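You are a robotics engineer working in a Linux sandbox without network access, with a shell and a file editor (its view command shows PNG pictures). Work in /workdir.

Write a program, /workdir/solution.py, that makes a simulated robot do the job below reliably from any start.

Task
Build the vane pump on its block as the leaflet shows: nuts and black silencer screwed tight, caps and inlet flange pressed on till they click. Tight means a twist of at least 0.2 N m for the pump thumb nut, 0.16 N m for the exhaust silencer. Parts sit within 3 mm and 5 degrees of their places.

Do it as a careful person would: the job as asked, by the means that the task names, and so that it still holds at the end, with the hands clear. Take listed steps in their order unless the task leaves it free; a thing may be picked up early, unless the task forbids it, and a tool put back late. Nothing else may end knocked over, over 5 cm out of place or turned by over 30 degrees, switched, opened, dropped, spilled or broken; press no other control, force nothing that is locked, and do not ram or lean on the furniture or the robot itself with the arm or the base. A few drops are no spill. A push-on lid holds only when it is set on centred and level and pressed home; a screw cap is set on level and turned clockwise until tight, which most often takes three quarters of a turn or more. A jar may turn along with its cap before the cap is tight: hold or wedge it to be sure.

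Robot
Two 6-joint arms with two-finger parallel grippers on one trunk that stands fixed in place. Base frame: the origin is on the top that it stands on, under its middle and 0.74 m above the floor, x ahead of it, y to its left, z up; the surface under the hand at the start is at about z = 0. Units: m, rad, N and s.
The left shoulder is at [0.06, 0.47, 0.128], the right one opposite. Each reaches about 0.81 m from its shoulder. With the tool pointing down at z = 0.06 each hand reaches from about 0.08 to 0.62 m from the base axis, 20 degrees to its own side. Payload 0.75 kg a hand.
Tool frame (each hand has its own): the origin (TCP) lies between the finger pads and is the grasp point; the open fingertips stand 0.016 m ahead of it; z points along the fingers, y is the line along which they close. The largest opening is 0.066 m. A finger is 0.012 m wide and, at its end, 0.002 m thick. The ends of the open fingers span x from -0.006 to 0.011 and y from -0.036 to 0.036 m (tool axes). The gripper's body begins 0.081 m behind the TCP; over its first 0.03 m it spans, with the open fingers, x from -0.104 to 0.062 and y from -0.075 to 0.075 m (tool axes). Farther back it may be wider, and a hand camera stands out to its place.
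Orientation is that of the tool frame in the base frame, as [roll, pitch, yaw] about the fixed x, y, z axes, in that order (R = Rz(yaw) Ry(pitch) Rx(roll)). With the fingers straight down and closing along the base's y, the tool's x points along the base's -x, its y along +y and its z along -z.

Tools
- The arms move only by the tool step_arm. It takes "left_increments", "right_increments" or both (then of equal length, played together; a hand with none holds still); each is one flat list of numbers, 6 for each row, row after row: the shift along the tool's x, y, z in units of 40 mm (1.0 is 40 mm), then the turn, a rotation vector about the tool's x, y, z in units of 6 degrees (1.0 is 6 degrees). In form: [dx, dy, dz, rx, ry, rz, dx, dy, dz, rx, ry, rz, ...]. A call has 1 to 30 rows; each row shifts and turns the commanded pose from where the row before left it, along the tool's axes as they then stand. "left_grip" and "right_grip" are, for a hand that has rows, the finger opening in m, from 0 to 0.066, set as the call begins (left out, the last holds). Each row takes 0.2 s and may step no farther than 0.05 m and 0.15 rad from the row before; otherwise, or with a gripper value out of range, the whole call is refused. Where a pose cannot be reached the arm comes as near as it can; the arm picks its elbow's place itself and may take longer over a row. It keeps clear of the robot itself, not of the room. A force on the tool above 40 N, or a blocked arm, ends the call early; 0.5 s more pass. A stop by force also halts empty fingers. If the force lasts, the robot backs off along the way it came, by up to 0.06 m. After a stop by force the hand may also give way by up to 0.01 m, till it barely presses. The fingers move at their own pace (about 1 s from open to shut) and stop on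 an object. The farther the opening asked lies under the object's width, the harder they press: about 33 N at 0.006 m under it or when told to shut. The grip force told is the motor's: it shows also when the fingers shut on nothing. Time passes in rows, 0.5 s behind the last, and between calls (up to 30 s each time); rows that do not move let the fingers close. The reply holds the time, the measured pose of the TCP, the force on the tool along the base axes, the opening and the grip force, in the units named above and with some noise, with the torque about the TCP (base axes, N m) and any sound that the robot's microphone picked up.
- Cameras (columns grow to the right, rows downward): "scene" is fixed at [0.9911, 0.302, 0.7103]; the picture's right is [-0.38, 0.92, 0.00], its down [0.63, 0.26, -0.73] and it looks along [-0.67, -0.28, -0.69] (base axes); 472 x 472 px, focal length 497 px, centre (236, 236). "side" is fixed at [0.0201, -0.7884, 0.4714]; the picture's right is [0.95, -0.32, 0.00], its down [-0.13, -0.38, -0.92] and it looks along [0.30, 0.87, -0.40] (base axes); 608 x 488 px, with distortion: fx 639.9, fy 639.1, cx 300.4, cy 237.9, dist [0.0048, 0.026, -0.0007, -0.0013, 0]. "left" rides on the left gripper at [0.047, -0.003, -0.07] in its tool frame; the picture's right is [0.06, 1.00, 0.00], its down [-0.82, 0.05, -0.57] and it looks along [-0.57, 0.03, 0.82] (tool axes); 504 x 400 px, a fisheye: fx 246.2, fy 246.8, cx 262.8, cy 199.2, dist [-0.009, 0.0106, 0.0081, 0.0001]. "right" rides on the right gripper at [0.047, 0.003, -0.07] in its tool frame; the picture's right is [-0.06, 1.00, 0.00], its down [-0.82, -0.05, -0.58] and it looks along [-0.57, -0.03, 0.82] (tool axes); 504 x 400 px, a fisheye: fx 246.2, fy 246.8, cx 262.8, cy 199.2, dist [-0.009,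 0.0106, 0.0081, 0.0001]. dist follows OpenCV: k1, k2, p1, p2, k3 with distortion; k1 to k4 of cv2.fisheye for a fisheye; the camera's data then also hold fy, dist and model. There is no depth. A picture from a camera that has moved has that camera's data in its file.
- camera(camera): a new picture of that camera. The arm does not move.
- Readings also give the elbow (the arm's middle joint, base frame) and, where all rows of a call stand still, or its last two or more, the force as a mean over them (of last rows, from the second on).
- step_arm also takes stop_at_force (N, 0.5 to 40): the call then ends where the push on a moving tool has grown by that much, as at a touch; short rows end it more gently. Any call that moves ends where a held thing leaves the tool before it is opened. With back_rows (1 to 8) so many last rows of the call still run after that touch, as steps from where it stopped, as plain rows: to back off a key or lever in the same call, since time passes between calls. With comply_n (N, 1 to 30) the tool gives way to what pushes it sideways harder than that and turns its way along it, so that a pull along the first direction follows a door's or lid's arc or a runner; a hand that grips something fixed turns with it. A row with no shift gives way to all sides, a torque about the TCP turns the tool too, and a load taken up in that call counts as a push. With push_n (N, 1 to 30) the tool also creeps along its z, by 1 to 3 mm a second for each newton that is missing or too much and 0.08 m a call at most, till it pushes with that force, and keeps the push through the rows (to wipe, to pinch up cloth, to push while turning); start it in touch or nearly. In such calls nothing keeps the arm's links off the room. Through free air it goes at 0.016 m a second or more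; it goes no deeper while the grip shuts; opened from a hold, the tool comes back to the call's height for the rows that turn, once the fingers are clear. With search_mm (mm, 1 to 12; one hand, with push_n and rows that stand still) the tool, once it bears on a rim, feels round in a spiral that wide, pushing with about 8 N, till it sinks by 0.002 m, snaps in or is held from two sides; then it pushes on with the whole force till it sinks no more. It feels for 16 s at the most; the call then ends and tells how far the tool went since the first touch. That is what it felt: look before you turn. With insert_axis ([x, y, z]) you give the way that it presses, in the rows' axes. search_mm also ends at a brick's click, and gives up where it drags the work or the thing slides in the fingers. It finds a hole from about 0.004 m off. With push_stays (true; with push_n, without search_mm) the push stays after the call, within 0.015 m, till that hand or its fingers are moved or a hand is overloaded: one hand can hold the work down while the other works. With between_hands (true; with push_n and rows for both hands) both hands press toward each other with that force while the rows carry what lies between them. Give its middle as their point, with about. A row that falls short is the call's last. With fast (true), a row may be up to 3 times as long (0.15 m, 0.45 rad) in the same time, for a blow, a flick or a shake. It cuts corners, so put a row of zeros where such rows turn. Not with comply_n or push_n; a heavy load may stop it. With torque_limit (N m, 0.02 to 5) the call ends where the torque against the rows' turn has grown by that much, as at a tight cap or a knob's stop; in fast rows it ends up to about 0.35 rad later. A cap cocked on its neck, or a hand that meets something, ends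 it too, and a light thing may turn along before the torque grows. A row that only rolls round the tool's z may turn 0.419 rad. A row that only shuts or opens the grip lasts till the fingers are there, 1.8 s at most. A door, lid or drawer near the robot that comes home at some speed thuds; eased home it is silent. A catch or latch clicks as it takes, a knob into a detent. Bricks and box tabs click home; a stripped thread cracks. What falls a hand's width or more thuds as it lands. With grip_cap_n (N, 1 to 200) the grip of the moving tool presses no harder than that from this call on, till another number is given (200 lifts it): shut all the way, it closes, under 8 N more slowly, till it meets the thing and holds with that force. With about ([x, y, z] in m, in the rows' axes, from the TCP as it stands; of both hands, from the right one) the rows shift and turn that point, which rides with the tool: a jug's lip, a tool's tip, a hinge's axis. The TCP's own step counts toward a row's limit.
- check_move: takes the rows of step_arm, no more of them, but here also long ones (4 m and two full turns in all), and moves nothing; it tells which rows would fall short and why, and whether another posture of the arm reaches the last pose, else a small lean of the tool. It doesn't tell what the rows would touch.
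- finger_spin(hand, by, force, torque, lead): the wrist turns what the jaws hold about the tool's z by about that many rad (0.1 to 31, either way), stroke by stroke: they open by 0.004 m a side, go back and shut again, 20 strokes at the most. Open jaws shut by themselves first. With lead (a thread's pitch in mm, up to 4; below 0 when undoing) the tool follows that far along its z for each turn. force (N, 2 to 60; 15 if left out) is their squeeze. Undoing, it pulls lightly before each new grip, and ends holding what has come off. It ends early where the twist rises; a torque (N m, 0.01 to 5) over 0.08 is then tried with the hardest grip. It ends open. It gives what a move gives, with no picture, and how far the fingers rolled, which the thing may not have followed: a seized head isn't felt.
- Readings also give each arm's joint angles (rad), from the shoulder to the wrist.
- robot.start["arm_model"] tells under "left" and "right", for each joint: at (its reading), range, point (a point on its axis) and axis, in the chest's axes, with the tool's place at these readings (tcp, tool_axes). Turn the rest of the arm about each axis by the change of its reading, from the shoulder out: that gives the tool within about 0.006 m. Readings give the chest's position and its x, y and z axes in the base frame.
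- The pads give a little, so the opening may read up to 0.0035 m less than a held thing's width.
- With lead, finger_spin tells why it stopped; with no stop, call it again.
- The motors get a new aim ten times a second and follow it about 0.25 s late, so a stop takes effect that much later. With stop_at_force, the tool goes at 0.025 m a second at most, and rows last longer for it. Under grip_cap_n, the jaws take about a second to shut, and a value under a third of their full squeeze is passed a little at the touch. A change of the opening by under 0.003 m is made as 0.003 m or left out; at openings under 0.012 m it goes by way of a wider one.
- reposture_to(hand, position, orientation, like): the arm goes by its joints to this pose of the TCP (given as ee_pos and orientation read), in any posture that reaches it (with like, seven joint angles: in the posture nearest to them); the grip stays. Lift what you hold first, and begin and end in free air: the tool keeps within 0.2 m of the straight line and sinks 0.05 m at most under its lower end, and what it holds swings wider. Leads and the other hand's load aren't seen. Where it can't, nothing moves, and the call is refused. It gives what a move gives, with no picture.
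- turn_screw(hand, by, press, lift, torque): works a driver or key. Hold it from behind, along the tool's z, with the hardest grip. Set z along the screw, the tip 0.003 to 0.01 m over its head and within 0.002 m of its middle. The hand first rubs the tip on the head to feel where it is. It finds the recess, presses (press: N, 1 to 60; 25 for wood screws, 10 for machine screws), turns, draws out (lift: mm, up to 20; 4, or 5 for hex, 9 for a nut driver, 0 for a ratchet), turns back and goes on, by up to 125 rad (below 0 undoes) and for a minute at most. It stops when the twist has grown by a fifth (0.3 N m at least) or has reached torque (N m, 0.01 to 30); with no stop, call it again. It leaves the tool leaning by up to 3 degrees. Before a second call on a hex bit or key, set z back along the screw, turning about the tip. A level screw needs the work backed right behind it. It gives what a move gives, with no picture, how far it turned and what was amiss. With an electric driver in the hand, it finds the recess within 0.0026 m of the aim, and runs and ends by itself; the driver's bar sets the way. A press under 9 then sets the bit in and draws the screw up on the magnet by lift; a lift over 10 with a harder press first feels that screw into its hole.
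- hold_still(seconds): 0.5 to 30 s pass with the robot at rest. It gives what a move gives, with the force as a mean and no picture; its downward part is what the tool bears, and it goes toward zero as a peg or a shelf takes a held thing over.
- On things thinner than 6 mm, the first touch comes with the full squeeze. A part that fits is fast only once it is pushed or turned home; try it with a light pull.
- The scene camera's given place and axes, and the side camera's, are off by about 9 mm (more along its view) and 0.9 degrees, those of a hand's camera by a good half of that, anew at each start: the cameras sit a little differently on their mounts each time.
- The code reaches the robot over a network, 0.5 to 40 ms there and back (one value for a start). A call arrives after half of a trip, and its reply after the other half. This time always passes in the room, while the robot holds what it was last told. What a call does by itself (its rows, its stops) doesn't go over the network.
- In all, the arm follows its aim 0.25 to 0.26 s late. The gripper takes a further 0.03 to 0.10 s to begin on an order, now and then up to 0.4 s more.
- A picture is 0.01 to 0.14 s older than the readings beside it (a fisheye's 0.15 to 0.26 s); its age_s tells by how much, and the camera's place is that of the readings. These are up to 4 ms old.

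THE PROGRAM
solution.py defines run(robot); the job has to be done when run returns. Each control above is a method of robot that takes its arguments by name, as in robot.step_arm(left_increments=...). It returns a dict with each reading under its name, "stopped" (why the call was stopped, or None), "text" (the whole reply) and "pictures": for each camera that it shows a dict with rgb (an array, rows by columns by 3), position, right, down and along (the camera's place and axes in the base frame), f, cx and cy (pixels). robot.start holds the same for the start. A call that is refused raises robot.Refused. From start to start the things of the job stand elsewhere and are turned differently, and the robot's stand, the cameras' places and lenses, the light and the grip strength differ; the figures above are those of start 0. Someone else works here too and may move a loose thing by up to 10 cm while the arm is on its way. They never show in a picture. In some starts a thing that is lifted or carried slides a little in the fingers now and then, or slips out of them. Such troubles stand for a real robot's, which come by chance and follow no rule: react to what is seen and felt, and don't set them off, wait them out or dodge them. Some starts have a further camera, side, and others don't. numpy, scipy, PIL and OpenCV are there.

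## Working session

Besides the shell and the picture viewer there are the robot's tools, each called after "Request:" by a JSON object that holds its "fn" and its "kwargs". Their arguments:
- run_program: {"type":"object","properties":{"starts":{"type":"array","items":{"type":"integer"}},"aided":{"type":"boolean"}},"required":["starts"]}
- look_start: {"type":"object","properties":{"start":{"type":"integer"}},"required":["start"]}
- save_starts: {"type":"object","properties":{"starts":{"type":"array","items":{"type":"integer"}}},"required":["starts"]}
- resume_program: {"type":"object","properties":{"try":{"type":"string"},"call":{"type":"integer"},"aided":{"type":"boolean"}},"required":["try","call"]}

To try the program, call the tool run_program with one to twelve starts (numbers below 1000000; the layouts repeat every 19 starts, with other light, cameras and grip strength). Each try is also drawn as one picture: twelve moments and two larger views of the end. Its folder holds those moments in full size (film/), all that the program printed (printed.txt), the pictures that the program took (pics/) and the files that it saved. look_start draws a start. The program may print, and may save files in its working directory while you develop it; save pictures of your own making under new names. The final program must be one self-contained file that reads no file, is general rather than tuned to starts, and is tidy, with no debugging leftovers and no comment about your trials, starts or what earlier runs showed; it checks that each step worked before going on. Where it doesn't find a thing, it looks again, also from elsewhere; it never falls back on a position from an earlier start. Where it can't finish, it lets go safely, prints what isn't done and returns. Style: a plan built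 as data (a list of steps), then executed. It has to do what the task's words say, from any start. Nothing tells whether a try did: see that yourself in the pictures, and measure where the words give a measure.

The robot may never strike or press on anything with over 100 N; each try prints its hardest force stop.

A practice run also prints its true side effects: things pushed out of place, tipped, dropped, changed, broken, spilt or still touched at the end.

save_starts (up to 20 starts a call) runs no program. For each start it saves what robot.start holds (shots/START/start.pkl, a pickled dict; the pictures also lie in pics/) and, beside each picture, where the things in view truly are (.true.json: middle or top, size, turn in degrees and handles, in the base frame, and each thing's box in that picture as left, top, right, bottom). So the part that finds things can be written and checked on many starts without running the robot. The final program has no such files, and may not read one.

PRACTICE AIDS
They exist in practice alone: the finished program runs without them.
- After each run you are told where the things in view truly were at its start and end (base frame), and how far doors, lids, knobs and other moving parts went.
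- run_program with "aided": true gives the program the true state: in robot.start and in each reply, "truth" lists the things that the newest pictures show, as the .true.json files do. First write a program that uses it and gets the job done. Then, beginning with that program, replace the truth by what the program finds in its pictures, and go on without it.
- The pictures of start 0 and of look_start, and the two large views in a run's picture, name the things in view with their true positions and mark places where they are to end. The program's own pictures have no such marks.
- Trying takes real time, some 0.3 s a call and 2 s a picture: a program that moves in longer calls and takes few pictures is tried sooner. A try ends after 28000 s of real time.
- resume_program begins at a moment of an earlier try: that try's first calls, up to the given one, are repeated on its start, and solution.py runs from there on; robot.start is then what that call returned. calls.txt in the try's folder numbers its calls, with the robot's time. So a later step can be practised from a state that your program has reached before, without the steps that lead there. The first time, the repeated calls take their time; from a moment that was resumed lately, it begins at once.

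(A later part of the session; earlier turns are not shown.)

```bash
cd /workdir; ls; ls src dev; wc -l src/*; cat dev/mk.sh; cat dev/build.py
```

```text
dev
pics
runs
shots
solution.py
src
start0
v
dev:
around.sh
b1.py
b2.pkl
b2.py
b3.pkl
b3.py
b4.pkl
b4.py
bench_100.pkl
bench_101.pkl
bench_102.pkl
bench_103.pkl
bench_104.pkl
bench_105.pkl
bench_106.pkl
bench_107.pkl
bench_108.pkl
bench_109.pkl
bench_110.pkl
bench_111.pkl
bench_112.pkl
bench_113.pkl
bench_114.pkl
bench_115.pkl
bench_116.pkl
bench_117.pkl
bench_118.pkl
blk.py
build.py
cam0.py
cm.py
crop.py
crop2.py
dbg.py
drop.py
ed.py
f0.py
f1.py
f2.py
ins.py
k1.py
k2.py
k3.py
kin.py
lay.py
lib0.py
mk.sh
mont.py
off.py
p1.py
p2.py
p3.py
p4.py
par.sh
plot.py
r1.py
r2.py
r3.py
r4.py
sh1.py
show.py
small.pkl
so.py
stat.py
sv.py
sv0.py
sv1.py
sv10.py
sv11.py
sv12.py
sv13.py
sv2.py
sv3.py
sv4.py
sv5.py
sv6.py
sv7.py
sv8.py
sv9.py
sv_100.pkl
sv_101.pkl
sv_102.pkl
sv_103.pkl
sv_104.pkl
sv_105.pkl
sv_106.pkl
sv_107.pkl
sv_108.pkl
sv_109.pkl
sv_110.pkl
sv_111.pkl
sv_112.pkl
sv_113.pkl
sv_114.pkl
sv_115.pkl
sv_116.pkl
sv_117.pkl
sv_118.pkl
t1.py
t2.py
t3.py
t4.py
tools.py
tr.sh
x0.py
x1.py
x2.py
x3.py
x4.py
x5.py
x6.py
x7.py
y0.py
y1.py
y2.py
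y3.py

src:
a_geom.py
b_vision.py
c_parts.py
d_arm.py
e_find.py
f_bench.py
g_route.py
h_work.py
i_fit.py
j_fasten.py
k_plan.py
   105 src/a_geom.py
   324 src/b_vision.py
   150 src/c_parts.py
   293 src/d_arm.py
    66 src/e_find.py
   154 src/f_bench.py
   194 src/g_route.py
   223 src/h_work.py
   306 src/i_fit.py
   154 src/j_fasten.py
    51 src/k_plan.py
  2020 total
#!/bin/bash
cd /workdir; python3 dev/build.py a,b,c,d,e,f,g,h,i,j,k,dev/dbg.py$1
import sys,glob,re
files=sys.argv[1].split(',')
out=''
for f in files:
    f=f if '/' in f else glob.glob(f'/workdir/src/{f}_*.py')[0]
    out+=open(f).read()
if len(sys.argv)>2:
    out=''.join(l for l in out.splitlines(True) if not l.rstrip().endswith('#DEV'))
open('/workdir/solution.py','w').write(out)
compile(out,'solution.py','exec')
print(len(out.splitlines()),'lines')
```

```bash
cd /workdir; cat src/a_*.py src/b_*.py src/c_*.py
```

```text
import copy
from collections import namedtuple
from contextlib import suppress
from functools import lru_cache
from itertools import islice, product, takewhile

import cv2
import numpy as np
from scipy import fft
from scipy.ndimage import gaussian_filter, maximum_filter
from scipy.spatial import ConvexHull
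from scipy.spatial.transform import Rotation

MM = 0.001
DEG = np.pi / 180
FULL_GAP = 0.066


# ---------------------------------------------------------------- poses (4 x 4 matrices)

def pose(position=(0, 0, 0), turn=(0, 0, 0)):
    """The pose with this position and rotation vector."""
    T = np.eye(4)
    T[:3, :3] = cv2.Rodrigues(np.array(turn, float))[0]
    T[:3, 3] = position
    return T


def shift(x=0.0, y=0.0, z=0.0):
    return pose((x, y, z))


def turn_x(angle):
    return pose(turn=(angle, 0, 0))


def turn_y(angle):
    return pose(turn=(0, angle, 0))


def turn_z(angle):
    return pose(turn=(0, 0, angle))


def about_z(angle):
    c, s = np.cos(angle), np.sin(angle)
    return np.array([[c, -s, 0], [s, c, 0], [0, 0, 1]])


def about_y(angle):
    c, s = np.cos(angle), np.sin(angle)
    return np.array([[c, 0, s], [0, 1, 0], [-s, 0, c]])


def inv(T):
    out = np.eye(4)
    out[:3, :3] = T[:3, :3].T
    out[:3, 3] = -T[:3, :3].T @ T[:3, 3]
    return out


def apply(T, points):
    return np.asarray(points, float) @ T[:3, :3].T + T[:3, 3]


def adjoint(T):
    """The matrix that takes twists in the frame T to the frame that T is given in."""
    x, y, z = T[:3, 3]
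    out = np.zeros((6, 6))
    out[:3, :3] = out[3:, 3:] = T[:3, :3]
    out[:3, 3:] = np.array([[0, -z, y], [z, 0, -x], [-y, x, 0]]) @ T[:3, :3]
    return out


def twist(T):
    """Position and rotation vector of a pose, as six numbers."""
    return np.r_[T[:3, 3], Rotation.from_matrix(T[:3, :3]).as_rotvec()]


def yaw_of(T):
    return np.arctan2(T[1, 0] - T[0, 1], T[0, 0] + T[1, 1])


def tilt_of(T):
    return np.arccos(np.clip(T[2, 2], -1, 1))


def wrap(angle, period=2 * np.pi):
    return (angle + period / 2) % period - period / 2


def norm(v):
    return np.linalg.norm(v, axis=-1)


def unit(v):
    return v / (norm(v)[..., None] + 1e-12)


def turn_between(a, b):
    """The smallest rotation vector that takes direction a to direction b."""
    axis = np.cross(a, b)
    return unit(axis) * np.arctan2(norm(axis), np.dot(a, b))


# ---------------------------------------------------------------- shapes

def rounded(hx, hy, radii=0.0, at=(0, 0), step=1.5):
    """Points and outward normals round a rectangle with rounded corners (all in mm)."""
    radii = np.broadcast_to(radii, 4)
    signs = np.array([(1, 1), (-1, 1), (-1, -1), (1, -1)])
    centres = signs * ([hx, hy] - radii[:, None])
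    rows = []
    for k in range(4):
        count = int(round(radii[k] * np.pi / 2 / min(step, 0.4 * radii[k] + 1e-9)))
        for a in (k + (np.arange(count) + 0.5) / max(count, 1)) * np.pi / 2:
            n = np.array([np.cos(a), np.sin(a)])
            rows.append(np.r_[centres[k] + radii[k] * n, n])
        n = np.array([np.cos((k + 1) * np.pi / 2), np.sin((k + 1) * np.pi / 2)])
        a, b = centres[k] + radii[k] * n, centres[(k + 1) % 4] + radii[(k + 1) % 4] * n
        count = int(round(norm(b - a) / step))
        rows += [np.r_[a + (b - a) * (i + 0.5) / count, n] for i in range(count)]
    return (np.array(rows) + [*at, 0, 0]) * [MM, MM, 1, 1]


def circle(radius, at=(0, 0), step=1.5):
    return rounded(radius, radius, radius, at, step)


def flatted(radius, half_x, at=(0, 0)):
    """A circle with two flats at x = +-half_x (mm)."""
    rows = circle(radius, step=0.8)
    flat = np.abs(rows[:, 0]) > half_x * MM
    side = np.sign(rows[flat, 0])
    rows[flat, 0], rows[flat, 2], rows[flat, 3] = side * half_x * MM, side, 0
    return rows + [at[0] * MM, at[1] * MM, 0, 0]


class Prism:
    """A convex outline drawn up from z0 to z1 (mm). `edges` names those that show in a
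    picture: t(op rim), b(ottom rim), s(ides' silhouette); h makes it a hole's mouth."""
    DIRECTIONS = np.array([(np.cos(a), np.sin(a)) for a in np.arange(24) * np.pi / 12])

    def __init__(self, outline, z0, z1, edges="tbs", weight=1.0):
        self.outline, self.z0, self.z1 = outline, z0 * MM, z1 * MM
        self.edges, self.weight = edges, weight
        self.support = (outline[:, :2] @ self.DIRECTIONS.T).max(0)
        self.solid = "h" not in edges and z1 > z0
        self.levels = np.linspace(self.z0, self.z1, max(int((z1 - z0) / 1.5), 1) + 2)[1:-1]

    def lines(self, eye):
        """Runs of edge points, each with its tangents, that face an eye at this place."""
        xy, n = self.outline[:, :2], self.outline[:, 2:]
        facing = ((eye[:2] - xy) * n).sum(1)
        tangents = np.c_[-n[:, 1], n[:, 0], np.zeros(len(n))]
        runs = []
        for name, z, open_to_eye in (("t", self.z1, eye[2] > self.z1), ("b", self.z0, eye[2] < self.z0)):
            if name in self.edges:
                seen = np.full(len(xy), open_to_eye) | ((facing > 0) & self.solid)
                runs.append((np.c_[xy, np.full(len(xy), z)], tangents, seen))
        if "s" in self.edges:
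            for i in (np.argmax(np.roll(facing, 1) * (facing <= 0) > 0), np.argmax(np.roll(facing, 1) * (facing > 0) < 0)):
                corner = self.corner(i, facing)
                count = len(self.levels)
                runs.append((np.c_[np.tile(corner, (count, 1)), self.levels], np.tile([0., 0, 1], (count, 1)),
                             np.full(count, facing.max() > 0)))
        return runs

    def corner(self, i, facing):
        """Where the outline turns away from the eye, between its points i - 1 and i."""
        a, b = self.outline[i - 1], self.outline[i]
        if a[2:] @ b[2:] < 0.7:
            return np.linalg.solve([a[2:], b[2:]], [a[:2] @ a[2:], b[:2] @ b[2:]])
        share = np.clip(facing[i - 1] / (facing[i - 1] - facing[i] + 1e-12), 0, 1)
        return a[:2] + (b[:2] - a[:2]) * share

    def placed(self, T):
        """This prism, standing upright on another, at T."""
        R = about_z(yaw_of(T))[:2, :2]
        outline = np.c_[self.outline[:, :2] @ R.T + T[:2, 3], self.outline[:, 2:] @ R.T]
        return Prism(outline, (self.z0 + T[2, 3]) / MM, (self.z1 + T[2, 3]) / MM, self.edges.replace("b", ""))

    def planes(self):
        normals = np.r_[np.c_[self.DIRECTIONS, np.zeros(24)], [[0, 0, 1], [0, 0, -1]]]
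        return normals, np.r_[self.support, self.z1, -self.z0]

    def skin(self):
        """Points on the rims, and on the sides of a slim prism."""
        count = int((self.z1 - self.z0) / 0.006) + 2 if np.ptp(self.outline[:, 1]) < 0.05 else 2
        rim = self.outline[::2, :2]
        return np.concatenate([np.c_[rim, np.full(len(rim), z)] for z in np.linspace(self.z0, self.z1, count)])


class Lump:
    """The convex body round some corners (mm), with no edges to look for."""
    solid = True

    def __init__(self, corners):
        self.hull = ConvexHull(np.asarray(corners) * MM)
        self.equations = np.unique(self.hull.equations.round(6), axis=0)

    def lines(self, eye):
        return []

    def planes(self):
        return self.equations[:, :3], -self.equations[:, 3]

    def skin(self):
        pairs = {tuple(sorted(face[[k - 1, k]])) for face in self.hull.simplices for k in range(3)}
        ends = [self.hull.points[list(pair)] for pair in pairs]
        return np.concatenate([np.linspace(a, b, int(norm(b - a) / 0.02) + 2) for a, b in ends])


class Wire:
    """A straight edge from a to b (mm)."""
    solid, weight = False, 1.0

    def __init__(self, a, b, count=16):
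        self.points = (np.array(a) + np.outer((np.arange(count) + 0.5) / count, np.subtract(b, a))) * MM
        self.tangents = np.tile(unit(np.subtract(b, a)), (count, 1))

    def lines(self, eye):
        return [(self.points, self.tangents, np.full(len(self.points), True))]


class Solid:
    """A shape's convex bodies and points on them, for telling how near two things come."""
    FAR = 0.02

    def __init__(self, shape):
        normals, offsets = zip(*(prism.planes() for prism in shape if prism.solid))
        self.normals, self.offsets = np.concatenate(normals), np.concatenate(offsets)
        self.first = np.cumsum([0] + [len(body) for body in offsets[:-1]])
        self.points = np.unique(np.concatenate([prism.skin() for prism in shape if prism.solid]), axis=0)
        self.low, self.high = self.points.min(0), self.points.max(0)
        self.middle = (self.low + self.high) / 2
        self.radius = norm(self.points - self.middle).max()

    def distance(self, points):
        near = points[((points > self.low - self.FAR) & (points < self.high + self.FAR)).all(1)]
        if not len(near):
            return self.FAR
        return min(np.maximum.reduceat(near @ self.normals.T - self.offsets, self.first, 1).min(), self.FAR)

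    def apart(self, other, T):
        """The gap to another solid that stands at T in this one's frame, up to FAR."""
        middle = apply(T, other.middle)
        if norm(middle - np.clip(middle, self.low, self.high)) > other.radius + self.FAR:
            return self.FAR
        return min(self.distance(apply(T, other.points)), other.distance(apply(inv(T), self.points)))


def hidden(planes, eye, points, margin):
    """Which points a convex body (normals, offsets), grown by the margin, hides from the eye."""
    normals, offsets = planes
    room = offsets + margin - normals @ eye
    pace = (points - eye) @ normals.T
    at = room / np.where(np.abs(pace) < 1e-12, 1e-12, pace)
    enter = np.where(pace < 0, at, 0).max(1)
    leave = np.where(pace >= 0, at, 1).min(1)
    return enter < np.minimum(leave, 1)


def moved(planes, T):
    normals = planes[0] @ T[:3, :3].T
    return normals, planes[1] + normals @ T[:3, 3]


def bodies(shape, T):
    """The convex bodies of a shape (a list of prisms) that stands at T."""
    return [moved(prism.planes(), T) for prism in shape if prism.solid]


def visible_edges(shape, eye, run_length=4):
    """Edge points of a shape with tangents, the number of the short piece each belongs to,
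    weights, and whether the shape itself leaves them in view."""
    columns, pieces = [], 0
    for index, prism in enumerate(shape):
        for points, tangents, seen in prism.lines(eye):
            piece = np.arange(len(points)) * max(len(points) // run_length, 1) // len(points)
            columns.append((points, tangents, pieces + piece, np.full(len(points), prism.weight), seen,
                            np.full(len(points), index)))
            pieces += piece[-1] + 1
    points, tangents, piece, weight, seen, owner = (np.concatenate(c) for c in zip(*columns))
    for index, prism in enumerate(shape):
        if prism.solid:
            others = np.flatnonzero(seen & (owner != index))
            seen[others] = ~hidden(prism.planes(), eye, points[others], -0.25 * MM)
    return points, tangents, piece, weight, seen


# ---------------------------------------------------------------- pictures

class View:
    """A fisheye picture, the camera's pose, and the convex bodies that stand in its way."""

    def __init__(self, picture, T):
        self.rgb, self.T = picture["rgb"], T
        self.focal = np.array([picture["f"], picture["fy"]], float)
        self.centre = np.array([picture["cx"], picture["cy"]], float)
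        self.dist = np.array(picture["dist"], float)
        self.image = cv2.GaussianBlur(self.rgb.astype(np.float32), (0, 0), 0.6)
        self.screens, self.chart = [], None

    def bend(self, angle):
        a2, k = angle * angle, self.dist
        return 1 + a2 * (k[0] + a2 * (k[1] + a2 * (k[2] + a2 * k[3])))

    def project(self, points):
        local = (points - self.T[:3, 3]) @ self.T[:3, :3]
        radius = np.hypot(local[..., 0], local[..., 1]) + 1e-12
        angle = np.arctan2(radius, local[..., 2])
        return local[..., :2] * (angle * self.bend(angle) / radius)[..., None] * self.focal + self.centre

    def rays(self, pixels):
        flat = (np.asarray(pixels, float) - self.centre) / self.focal
        radius = norm(flat) + 1e-12
        angle = radius
        for _ in range(6):
            angle = radius / self.bend(angle)
        local = np.concatenate([flat * (np.sin(angle) / radius)[..., None], np.cos(angle)[..., None]], -1)
        return local @ self.T[:3, :3].T

    def on_level(self, pixels, z):
        """Where the rays through these pixels meet the level z."""
        rays = self.rays(pixels)
        return self.T[:3, 3] + rays * ((z - self.T[2, 3]) / np.minimum(rays[..., 2], -1e-6))[..., None]

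    def inside(self, pixels, border=5):
        rows, columns = self.rgb.shape[:2]
        return ((pixels > border).all(-1) & (pixels < [columns - border, rows - border]).all(-1)
                & (norm(pixels - self.centre) < 1.03 * self.focal[0]))

    def sees(self, points, margin=1.5 * MM):
        seen = self.inside(self.project(points))
        for screen in self.screens:
            seen[seen] = ~hidden(screen, self.T[:3, 3], points[seen], margin)
        return seen

    def sample(self, pixels, image=None):
        pixels = pixels.astype(np.float32)
        return cv2.remap(self.image if image is None else image, pixels[..., 0], pixels[..., 1],
                         cv2.INTER_CUBIC, borderMode=cv2.BORDER_REPLICATE)


class Edges:
    """How strong an edge the picture has across each visible piece of a shape's edges,
    at offsets of up to `reach` pixels from where the pose T puts them."""
    STEP = 0.5
    FAINT = 0.02

    def __init__(self, view, shape, T, reach):
        points, tangents, piece, weight, seen = visible_edges(shape, apply(inv(T), view.T[:3, 3]))
        self.share = 0.0
        self.offsets = np.arange(-reach, reach + 0.01, self.STEP)
        facing = seen.sum()
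        seen[seen] = view.sees(apply(T, points[seen]))
        seen &= np.bincount(piece, seen)[piece] >= np.minimum(np.bincount(piece)[piece], 3)
        self.index = np.flatnonzero(seen)
        self.count = 0
        if not seen.any():
            return
        self.share = seen.sum() / facing
        points, tangents = points[seen], tangents[seen]
        _, first, size = np.unique(piece[seen], return_index=True, return_counts=True)
        self.count, self.first, self.size = len(first), first, size
        self.pixels = view.project(apply(T, points))
        along = view.project(apply(T, points + 0.5 * MM * tangents)) - self.pixels
        self.normals = unit(np.c_[along[:, 1], -along[:, 0]])
        length = np.add.reduceat(norm(along) * 3, first)
        self.weight = weight[seen][first] * np.minimum(length / 6, 1)
        steps = np.r_[self.offsets[0] - self.STEP, self.offsets, self.offsets[-1] + self.STEP]
        profile = self.mean(view.sample(self.pixels[:, None] + self.normals[:, None] * steps[:, None]))
        self.slope = (profile[:, 2:] - profile[:, :-2]) / (2 * self.STEP) / (profile.mean((1, 2), keepdims=True) + 30)
        grey = self.slope.mean(-1)
        self.strength = np.sqrt(grey ** 2 + 2 * ((self.slope - grey[..., None]) ** 2).mean(-1))
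        nudges = np.eye(6) * 1e-5
        rates = [((view.project(apply(T, points + d[:3] + np.cross(d[3:], points))) - self.pixels)
                  * self.normals).sum(1) / 1e-5 for d in nudges]
        self.rates = self.mean(np.array(rates).T)

    def mean(self, values):
        return np.add.reduceat(values, self.first) / self.size.reshape(-1, *[1] * (values.ndim - 1))

    def peaks(self, keep=3):
        """Offsets and credit (0 to 1) of the strongest edges across each piece."""
        s = self.strength
        left, mid, right = s[:, :-2], s[:, 1:-1], s[:, 2:]
        height = np.where((mid >= left) & (mid > right), mid, 0)
        place = self.offsets[1:-1] + self.STEP * 0.5 * (right - left) / np.maximum(2 * mid - left - right, 1e-9)
        best = np.argsort(-height, 1)[:, :keep]
        height, place = np.take_along_axis(height, best, 1), np.take_along_axis(place, best, 1)
        credit = height ** 2 / (height ** 2 + self.FAINT ** 2) * np.sqrt(height / (height[:, :1] + 1e-9))
        return np.where(height > 0, place, 0), credit


class Fit:
    """A fitted pose, the share of the visible edges that the picture bears out (score),
    their weight in all (support), the share of edges in view, and the pose's covariance."""

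    def __init__(self, T, score=0.0, support=0.0, share=0.0, covariance=None):
        self.T, self.score, self.support, self.share, self.covariance = T, score, support, share, covariance


def fit_shape(views, shape, guess, spread, reaches=(6, 3, 2), start=None):
    """Move a shape from the guessed pose onto the edges in the views. `spread` tells how far
    off the guess may be: six standard deviations along and about the shape's axes, or a covariance."""
    spread = np.asarray(spread, float)
    prior = np.diag(spread ** -2.0) if spread.ndim == 1 else np.linalg.inv(spread)
    T = guess if start is None else start
    for reach in reaches:
        found = [e for e in (Edges(view, shape, T, reach + 1) for view in views) if e.count]
        if not found:
            return Fit(T)
        rates = np.concatenate([e.rates for e in found])
        weight = np.concatenate([e.weight for e in found])
        place, credit = (np.concatenate(c) for c in zip(*(e.peaks() for e in found)))
        away, move = twist(inv(guess) @ T), np.zeros(6)
        for width in np.geomspace(0.6 * reach, max(0.2 * reach, 0.5), 8):
            match = credit * np.exp(-0.5 * ((place - (rates @ move)[:, None]) / width) ** 2)
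            belief = weight[:, None] * match * credit / (match.sum(1, keepdims=True) + 0.1) / (0.4 + width) ** 2
            information = (rates.T * belief.sum(1)) @ rates + prior
            move = np.linalg.solve(information, rates.T @ (belief * place).sum(1) - prior @ away)
        T = T @ pose(move[:3], move[3:])
    agree = (credit * np.exp(-0.5 * ((place - (rates @ move)[:, None]) / 0.6) ** 2)).max(1)
    return Fit(T, (weight * agree).sum() / weight.sum(), (weight * agree).sum(),
               max(e.share for e in found), np.linalg.inv(information))




# ---------------------------------------------------------------- the pump (sizes in mm)

PAD_X, PAD_TOP, STUD_TOP, SHAFT_TOP = 29.2, 34.0, 113.3, 119.3
STUD_Y, SHAFT_Y, BORE_Y = 42.0, 6.0, 9.5
PORT_X, PORT_Y, PORT_FOOT = -43.0, 51.1, 32.6
RACK_X, RACK_FOOT, RACK_TOP = -120.9, 4.0, 10.6

BLOCK_SHAPE = [
    Prism(rounded(70.5, 100.7, step=2.5), 0, 5.9, "t"),
    Prism(rounded(65, 73.75, 4, step=2.5), 5.9, 26.2, "t"),
    Prism(rounded(63.6, 72.8, 4, step=2.5), 5.9, 6.9, "b"),
    Prism(rounded(28.75, 54.9, [20.6, 20.6, 7.2, 7.2], (PAD_X, 0), step=2), 26.2, PAD_TOP, "t"),
    Prism(rounded(14.15, 70, 0, (RACK_X, 0), step=2.5), 0, RACK_TOP, "t"),
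    Prism(flatted(6, 4, (PAD_X, SHAFT_Y)), PAD_TOP, 116.5, "bs"),
    Prism(flatted(4.0, 2.7, (PAD_X, SHAFT_Y)), 116.5, SHAFT_TOP, "t"),
    *[prism for y in (STUD_Y, -STUD_Y) for prism in (
        Prism(circle(2.9, (PAD_X, y)), PAD_TOP, 103.5, "s"),
        Prism(circle(2.15, (PAD_X, y)), 103.5, STUD_TOP, "ts"))],
    *[prism for y, radius, top in ((PORT_Y, 6.0, 42.8), (0, 3.5, 42.8), (-PORT_Y, 3.7, 38.6)) for prism in (
        Prism(circle(12, (PORT_X, y)), 26.2, PORT_FOOT, "t"),
        Prism(circle(radius, (PORT_X, y)), PORT_FOOT, top))]]


def plate_shape(height, bore, bore_y):
    holes = [circle(3.85, (0, STUD_Y)), circle(3.85, (0, -STUD_Y)), circle(bore, (0, bore_y))]
    return [Prism(rounded(28, 54, [20.4, 20.4, 6.4, 6.4]), 0, height), *[Prism(hole, 0, height, "th") for hole in holes]]


def rotor_shape(height):
    slots = [rounded(8, 2.38, 0, (x, 0), step=1) for x in (15.65, -15.65)]
    holes = [flatted(6.45, 4.35), *[slot[np.abs(slot[:, 0]) < 18.1 * MM] for slot in slots]]
    return [Prism(circle(18.5), 0, height), *[Prism(hole, 0, height, "th") for hole in holes]]


def vane_shape(height):
    return [Prism(rounded(6.5, 2, step=1), 0, height)]


class Grip:
    """Where the pads close on a part: on this width, this high up, with the hand at one of these yaws,
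    and this far off the part's axis."""

    def __init__(self, width, height, sides=(0,), aside=0):
        self.width, self.height, self.sides, self.aside = width * MM, height * MM, sides, aside * MM
        self.openings = [min(max(self.width + spare, 0.013), FULL_GAP) for spare in (0.013, 0.008)]


class Kind:
    """A kind of thing; its frame lies in the middle of its foot. Of a part: `period` is the turn after
    which it looks the same (0 if round), `tint` the least and most of its redness, blueness and lightness
    against the table, `rests` the ways it can lie (turns about x and y in degrees, the likeliest first).
    It is built in with the first of its `grips`."""

    def __init__(self, name, shape, period=0, tint=None, rests=(), grips=()):
        self.name, self.shape, self.solid = name, shape, Solid(shape)
        self.period, self.tint, self.grips, self.height = period, tint, grips, self.solid.high[2]
        self.top = [Prism(prism.outline, prism.z1 / MM, prism.z1 / MM, "t") for prism in shape
                    if isinstance(prism, Prism) and prism.z1 > self.height - 0.003]
        self.rests = [self.rest(turn_x(x * DEG) @ turn_y(y * DEG)) for x, y in rests]

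    def rest(self, R):
        centred = R @ shift(z=-self.height / 2)
        return shift(z=-apply(centred, self.solid.points)[:, 2].min()) @ centred


GREY = ((-0.07, -0.1, -1.0), (0.07, 0.08, 0.6))
BLACK = ((-0.1, -0.1, -2.0), (0.1, 0.1, -0.2))
BRASS = ((0.0, -1.3, -1.2), (0.26, -0.1, 0.5))
BLUE = ((-0.5, 0.08, -0.8), (-0.04, 0.6, 0.3))
ORANGE = ((0.17, -1.1, -0.9), (0.6, -0.15, 0.3))
BROWN = ((0.1, -1.1, -1.5), (0.7, -0.08, 0.2))
RED = ((0.2, -0.14, -1.2), (1.2, 0.14, 0.2))
FLAT, ROLLING, ANYHOW = [(0, 0)], [(0, 0), (0, 90)], [(0, 0), (0, 90), (0, 180)]
FALLEN = [(90, 0), (0, 90), (0, 0)]
ALL_ROUND, ACROSS = range(0, 180, 15), (90, 270)

TALL_ROTOR = Kind("tall rotor", rotor_shape(30), np.pi, GREY, ROLLING, [Grip(37, 14, ALL_ROUND)])
SHORT_ROTOR = Kind("short rotor", rotor_shape(20), np.pi, GREY, ROLLING, [Grip(37, 10, ALL_ROUND)])
TALL_STATOR = Kind("tall stator", plate_shape(30, 22.3, BORE_Y), 2 * np.pi, GREY, FLAT, [Grip(56, 16, ACROSS)])
SHORT_STATOR = Kind("short stator", plate_shape(20, 22.3, BORE_Y), 2 * np.pi, GREY, FLAT, [Grip(56, 11, ACROSS)])
DIVIDING_PLATE = Kind("dividing plate", plate_shape(10, 7, SHAFT_Y), 2 * np.pi, BRASS, FLAT, [Grip(56, 7.5, ACROSS)])
END_PLATE = Kind("end plate", plate_shape(12, 7, SHAFT_Y), 2 * np.pi, BLUE, FLAT, [Grip(56, 8, ACROSS)])
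BROWN_VANE = Kind("brown vane", vane_shape(29), np.pi, BROWN, FALLEN, [Grip(4, 26, aside=1.5), Grip(13, 17, (90,))])
BLACK_VANE = Kind("black vane", vane_shape(19), np.pi, BLACK, FALLEN, [Grip(4, 16, aside=1.5), Grip(13, 11, (90,))])
NUT = Kind("pump thumb nut", [Prism(circle(12.5), 8.2, 18), Prism(circle(7), 0, 8.2, "bs"),
                              Prism(circle(4), 0, 18, "tbh")], 0, BRASS, ANYHOW + [(0, 56.1)], [Grip(25.5, 11)])
SILENCER = Kind("exhaust silencer", [Prism(circle(15.9), 9, 36), Prism(circle(10.6), 0, 9, "bs"),
                                     Prism(circle(12.9), 36, 40, "t"), Prism(circle(5.2), 0, 9, "bh")],
                0, BLACK, [(0, 90), (0, 0), (0, 180)], [Grip(32, 28)])
SHAFT_CAP = Kind("shaft cap", [Prism(circle(10.4), 0, 17), Prism(circle(6.5), 0, 9, "bh")],
                 0, ORANGE, ANYHOW, [Grip(22, 10)])
BALLAST_CAP = Kind("ballast cap", [Prism(circle(9.4), 0, 18), Prism(circle(4), 0, 9, "bh")],
                   0, RED, ANYHOW, [Grip(20, 11)])
FLANGE = Kind("inlet flange", [Prism(circle(14.6), 27, 30, "t"), Prism(circle(14.6), 27, 27, "b"),
                               Prism(circle(10.2), 0, 27, "bs"), Prism(circle(7.4), 0, 30, "tbh")],
              0, GREY, [(0, 0), (0, 80.5), (0, 180)], [Grip(30, 28), Grip(21, 11)])
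SCATTERED = [TALL_STATOR, SHORT_STATOR, DIVIDING_PLATE, END_PLATE, TALL_ROTOR, SHORT_ROTOR, SILENCER, FLANGE,
             NUT, NUT, SHAFT_CAP, BALLAST_CAP]
RACKED = [(BROWN_VANE, 54), (BROWN_VANE, 18), (BLACK_VANE, -18), (BLACK_VANE, -54)]


# ---------------------------------------------------------------- what else is in the way (mm)

def box(x, y, z):
    return np.array([(a, b, c) for a in x for b in y for c in z], float)


BLOCK = Kind("block", BLOCK_SHAPE)
LEAFLET = Kind("leaflet", [
    Wire((0, -213, 0), (0, 213, 0), 60), Wire((133, -213, 241), (133, 213, 241), 60),
    *[Wire((0, y, 0), (147, y, 266), 48) for y in (213, -213)],
    Lump(np.r_[box((1, 200), (-212, 212), (0,)), box((148, 155), (-212, 212), (266,))])])
TRUNK = Kind("trunk", [Prism(circle(51, step=4), 0, 65), Prism(circle(38, step=4), 65, 135),
                       Lump(np.r_[box((-25, 25), (-25, 25), (135,)), box((-150, 0), (-25, 25), (400,))])])
ARM_FOOT = Kind("arm's foot", [Prism(circle(104, step=6), 0, 25), Prism(circle(80, step=6), 25, 200)])


# ---------------------------------------------------------------- the hand (tool frame, mm)

DOWN = turn_y(np.pi)
MOUNTS = {"left": pose((0.047, -0.003, -0.0692), (-0.4900, -0.4622, 1.4605)),
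          "right": pose((0.0475, 0.003, -0.0705), (-0.4688, -0.4988, 1.5755))}
FINGER_EDGES = [((7.2, 0, 16), (-0.6, 0, 16), 8), ((-2.2, 0.2, 14), (-23.3, 6.1, -44), 48),
                ((8.6, 2.8, 14), (13.8, 14.3, -12), 24), ((13.8, 14.3, -12), (17.35, 22.3, -30), 24)]
FINGER_CORNERS = [
    np.r_[box((-1.6, 8.2), (0, 2), (16,)), box((-11.6, 13.8), (2.8, 14.3), (-12,)),
          box((-20.5, 19), (5.3, 25), (-37,)), box((-26.5, 19), (7, 27), (-52,)), box((-24, 19), (7.5, 27), (-60,))],
    np.r_[box((19,), (6, 25), (-38,)), box((26.5,), (6, 25.5), (-46.5,)), box((28,), (7, 26.5), (-53,)),
          box((-18, 24), (7.5, 27), (-59,)), box((-18, 20), (8, 27), (-80,))]]
BODY = [Lump(corners) for corners in (
    box((-35, 30), (-80, 80), (-120, -74)), box((-111, -30), (-33, 33), (-140, -76)),
    box((20, 66), (-16, 16), (-90, -57)), box((-40, 40), (-40, 40), (-230, -115)))]


def finger_edges(gap):
    apart = np.array([0, gap / MM / 2, 0])
    return [Wire((a + apart) * (1, side, 1), (b + apart) * (1, side, 1), count)
            for a, b, count in FINGER_EDGES for side in (1, -1)]


@lru_cache(None)
def fingers(gap_mm):
    return [Lump((corners + (0, gap_mm / 2, 0)) * (1, side, 1)) for corners in FINGER_CORNERS for side in (1, -1)]


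@lru_cache(None)
def hand(gap_mm):
    return Solid(fingers(gap_mm) + BODY)
```

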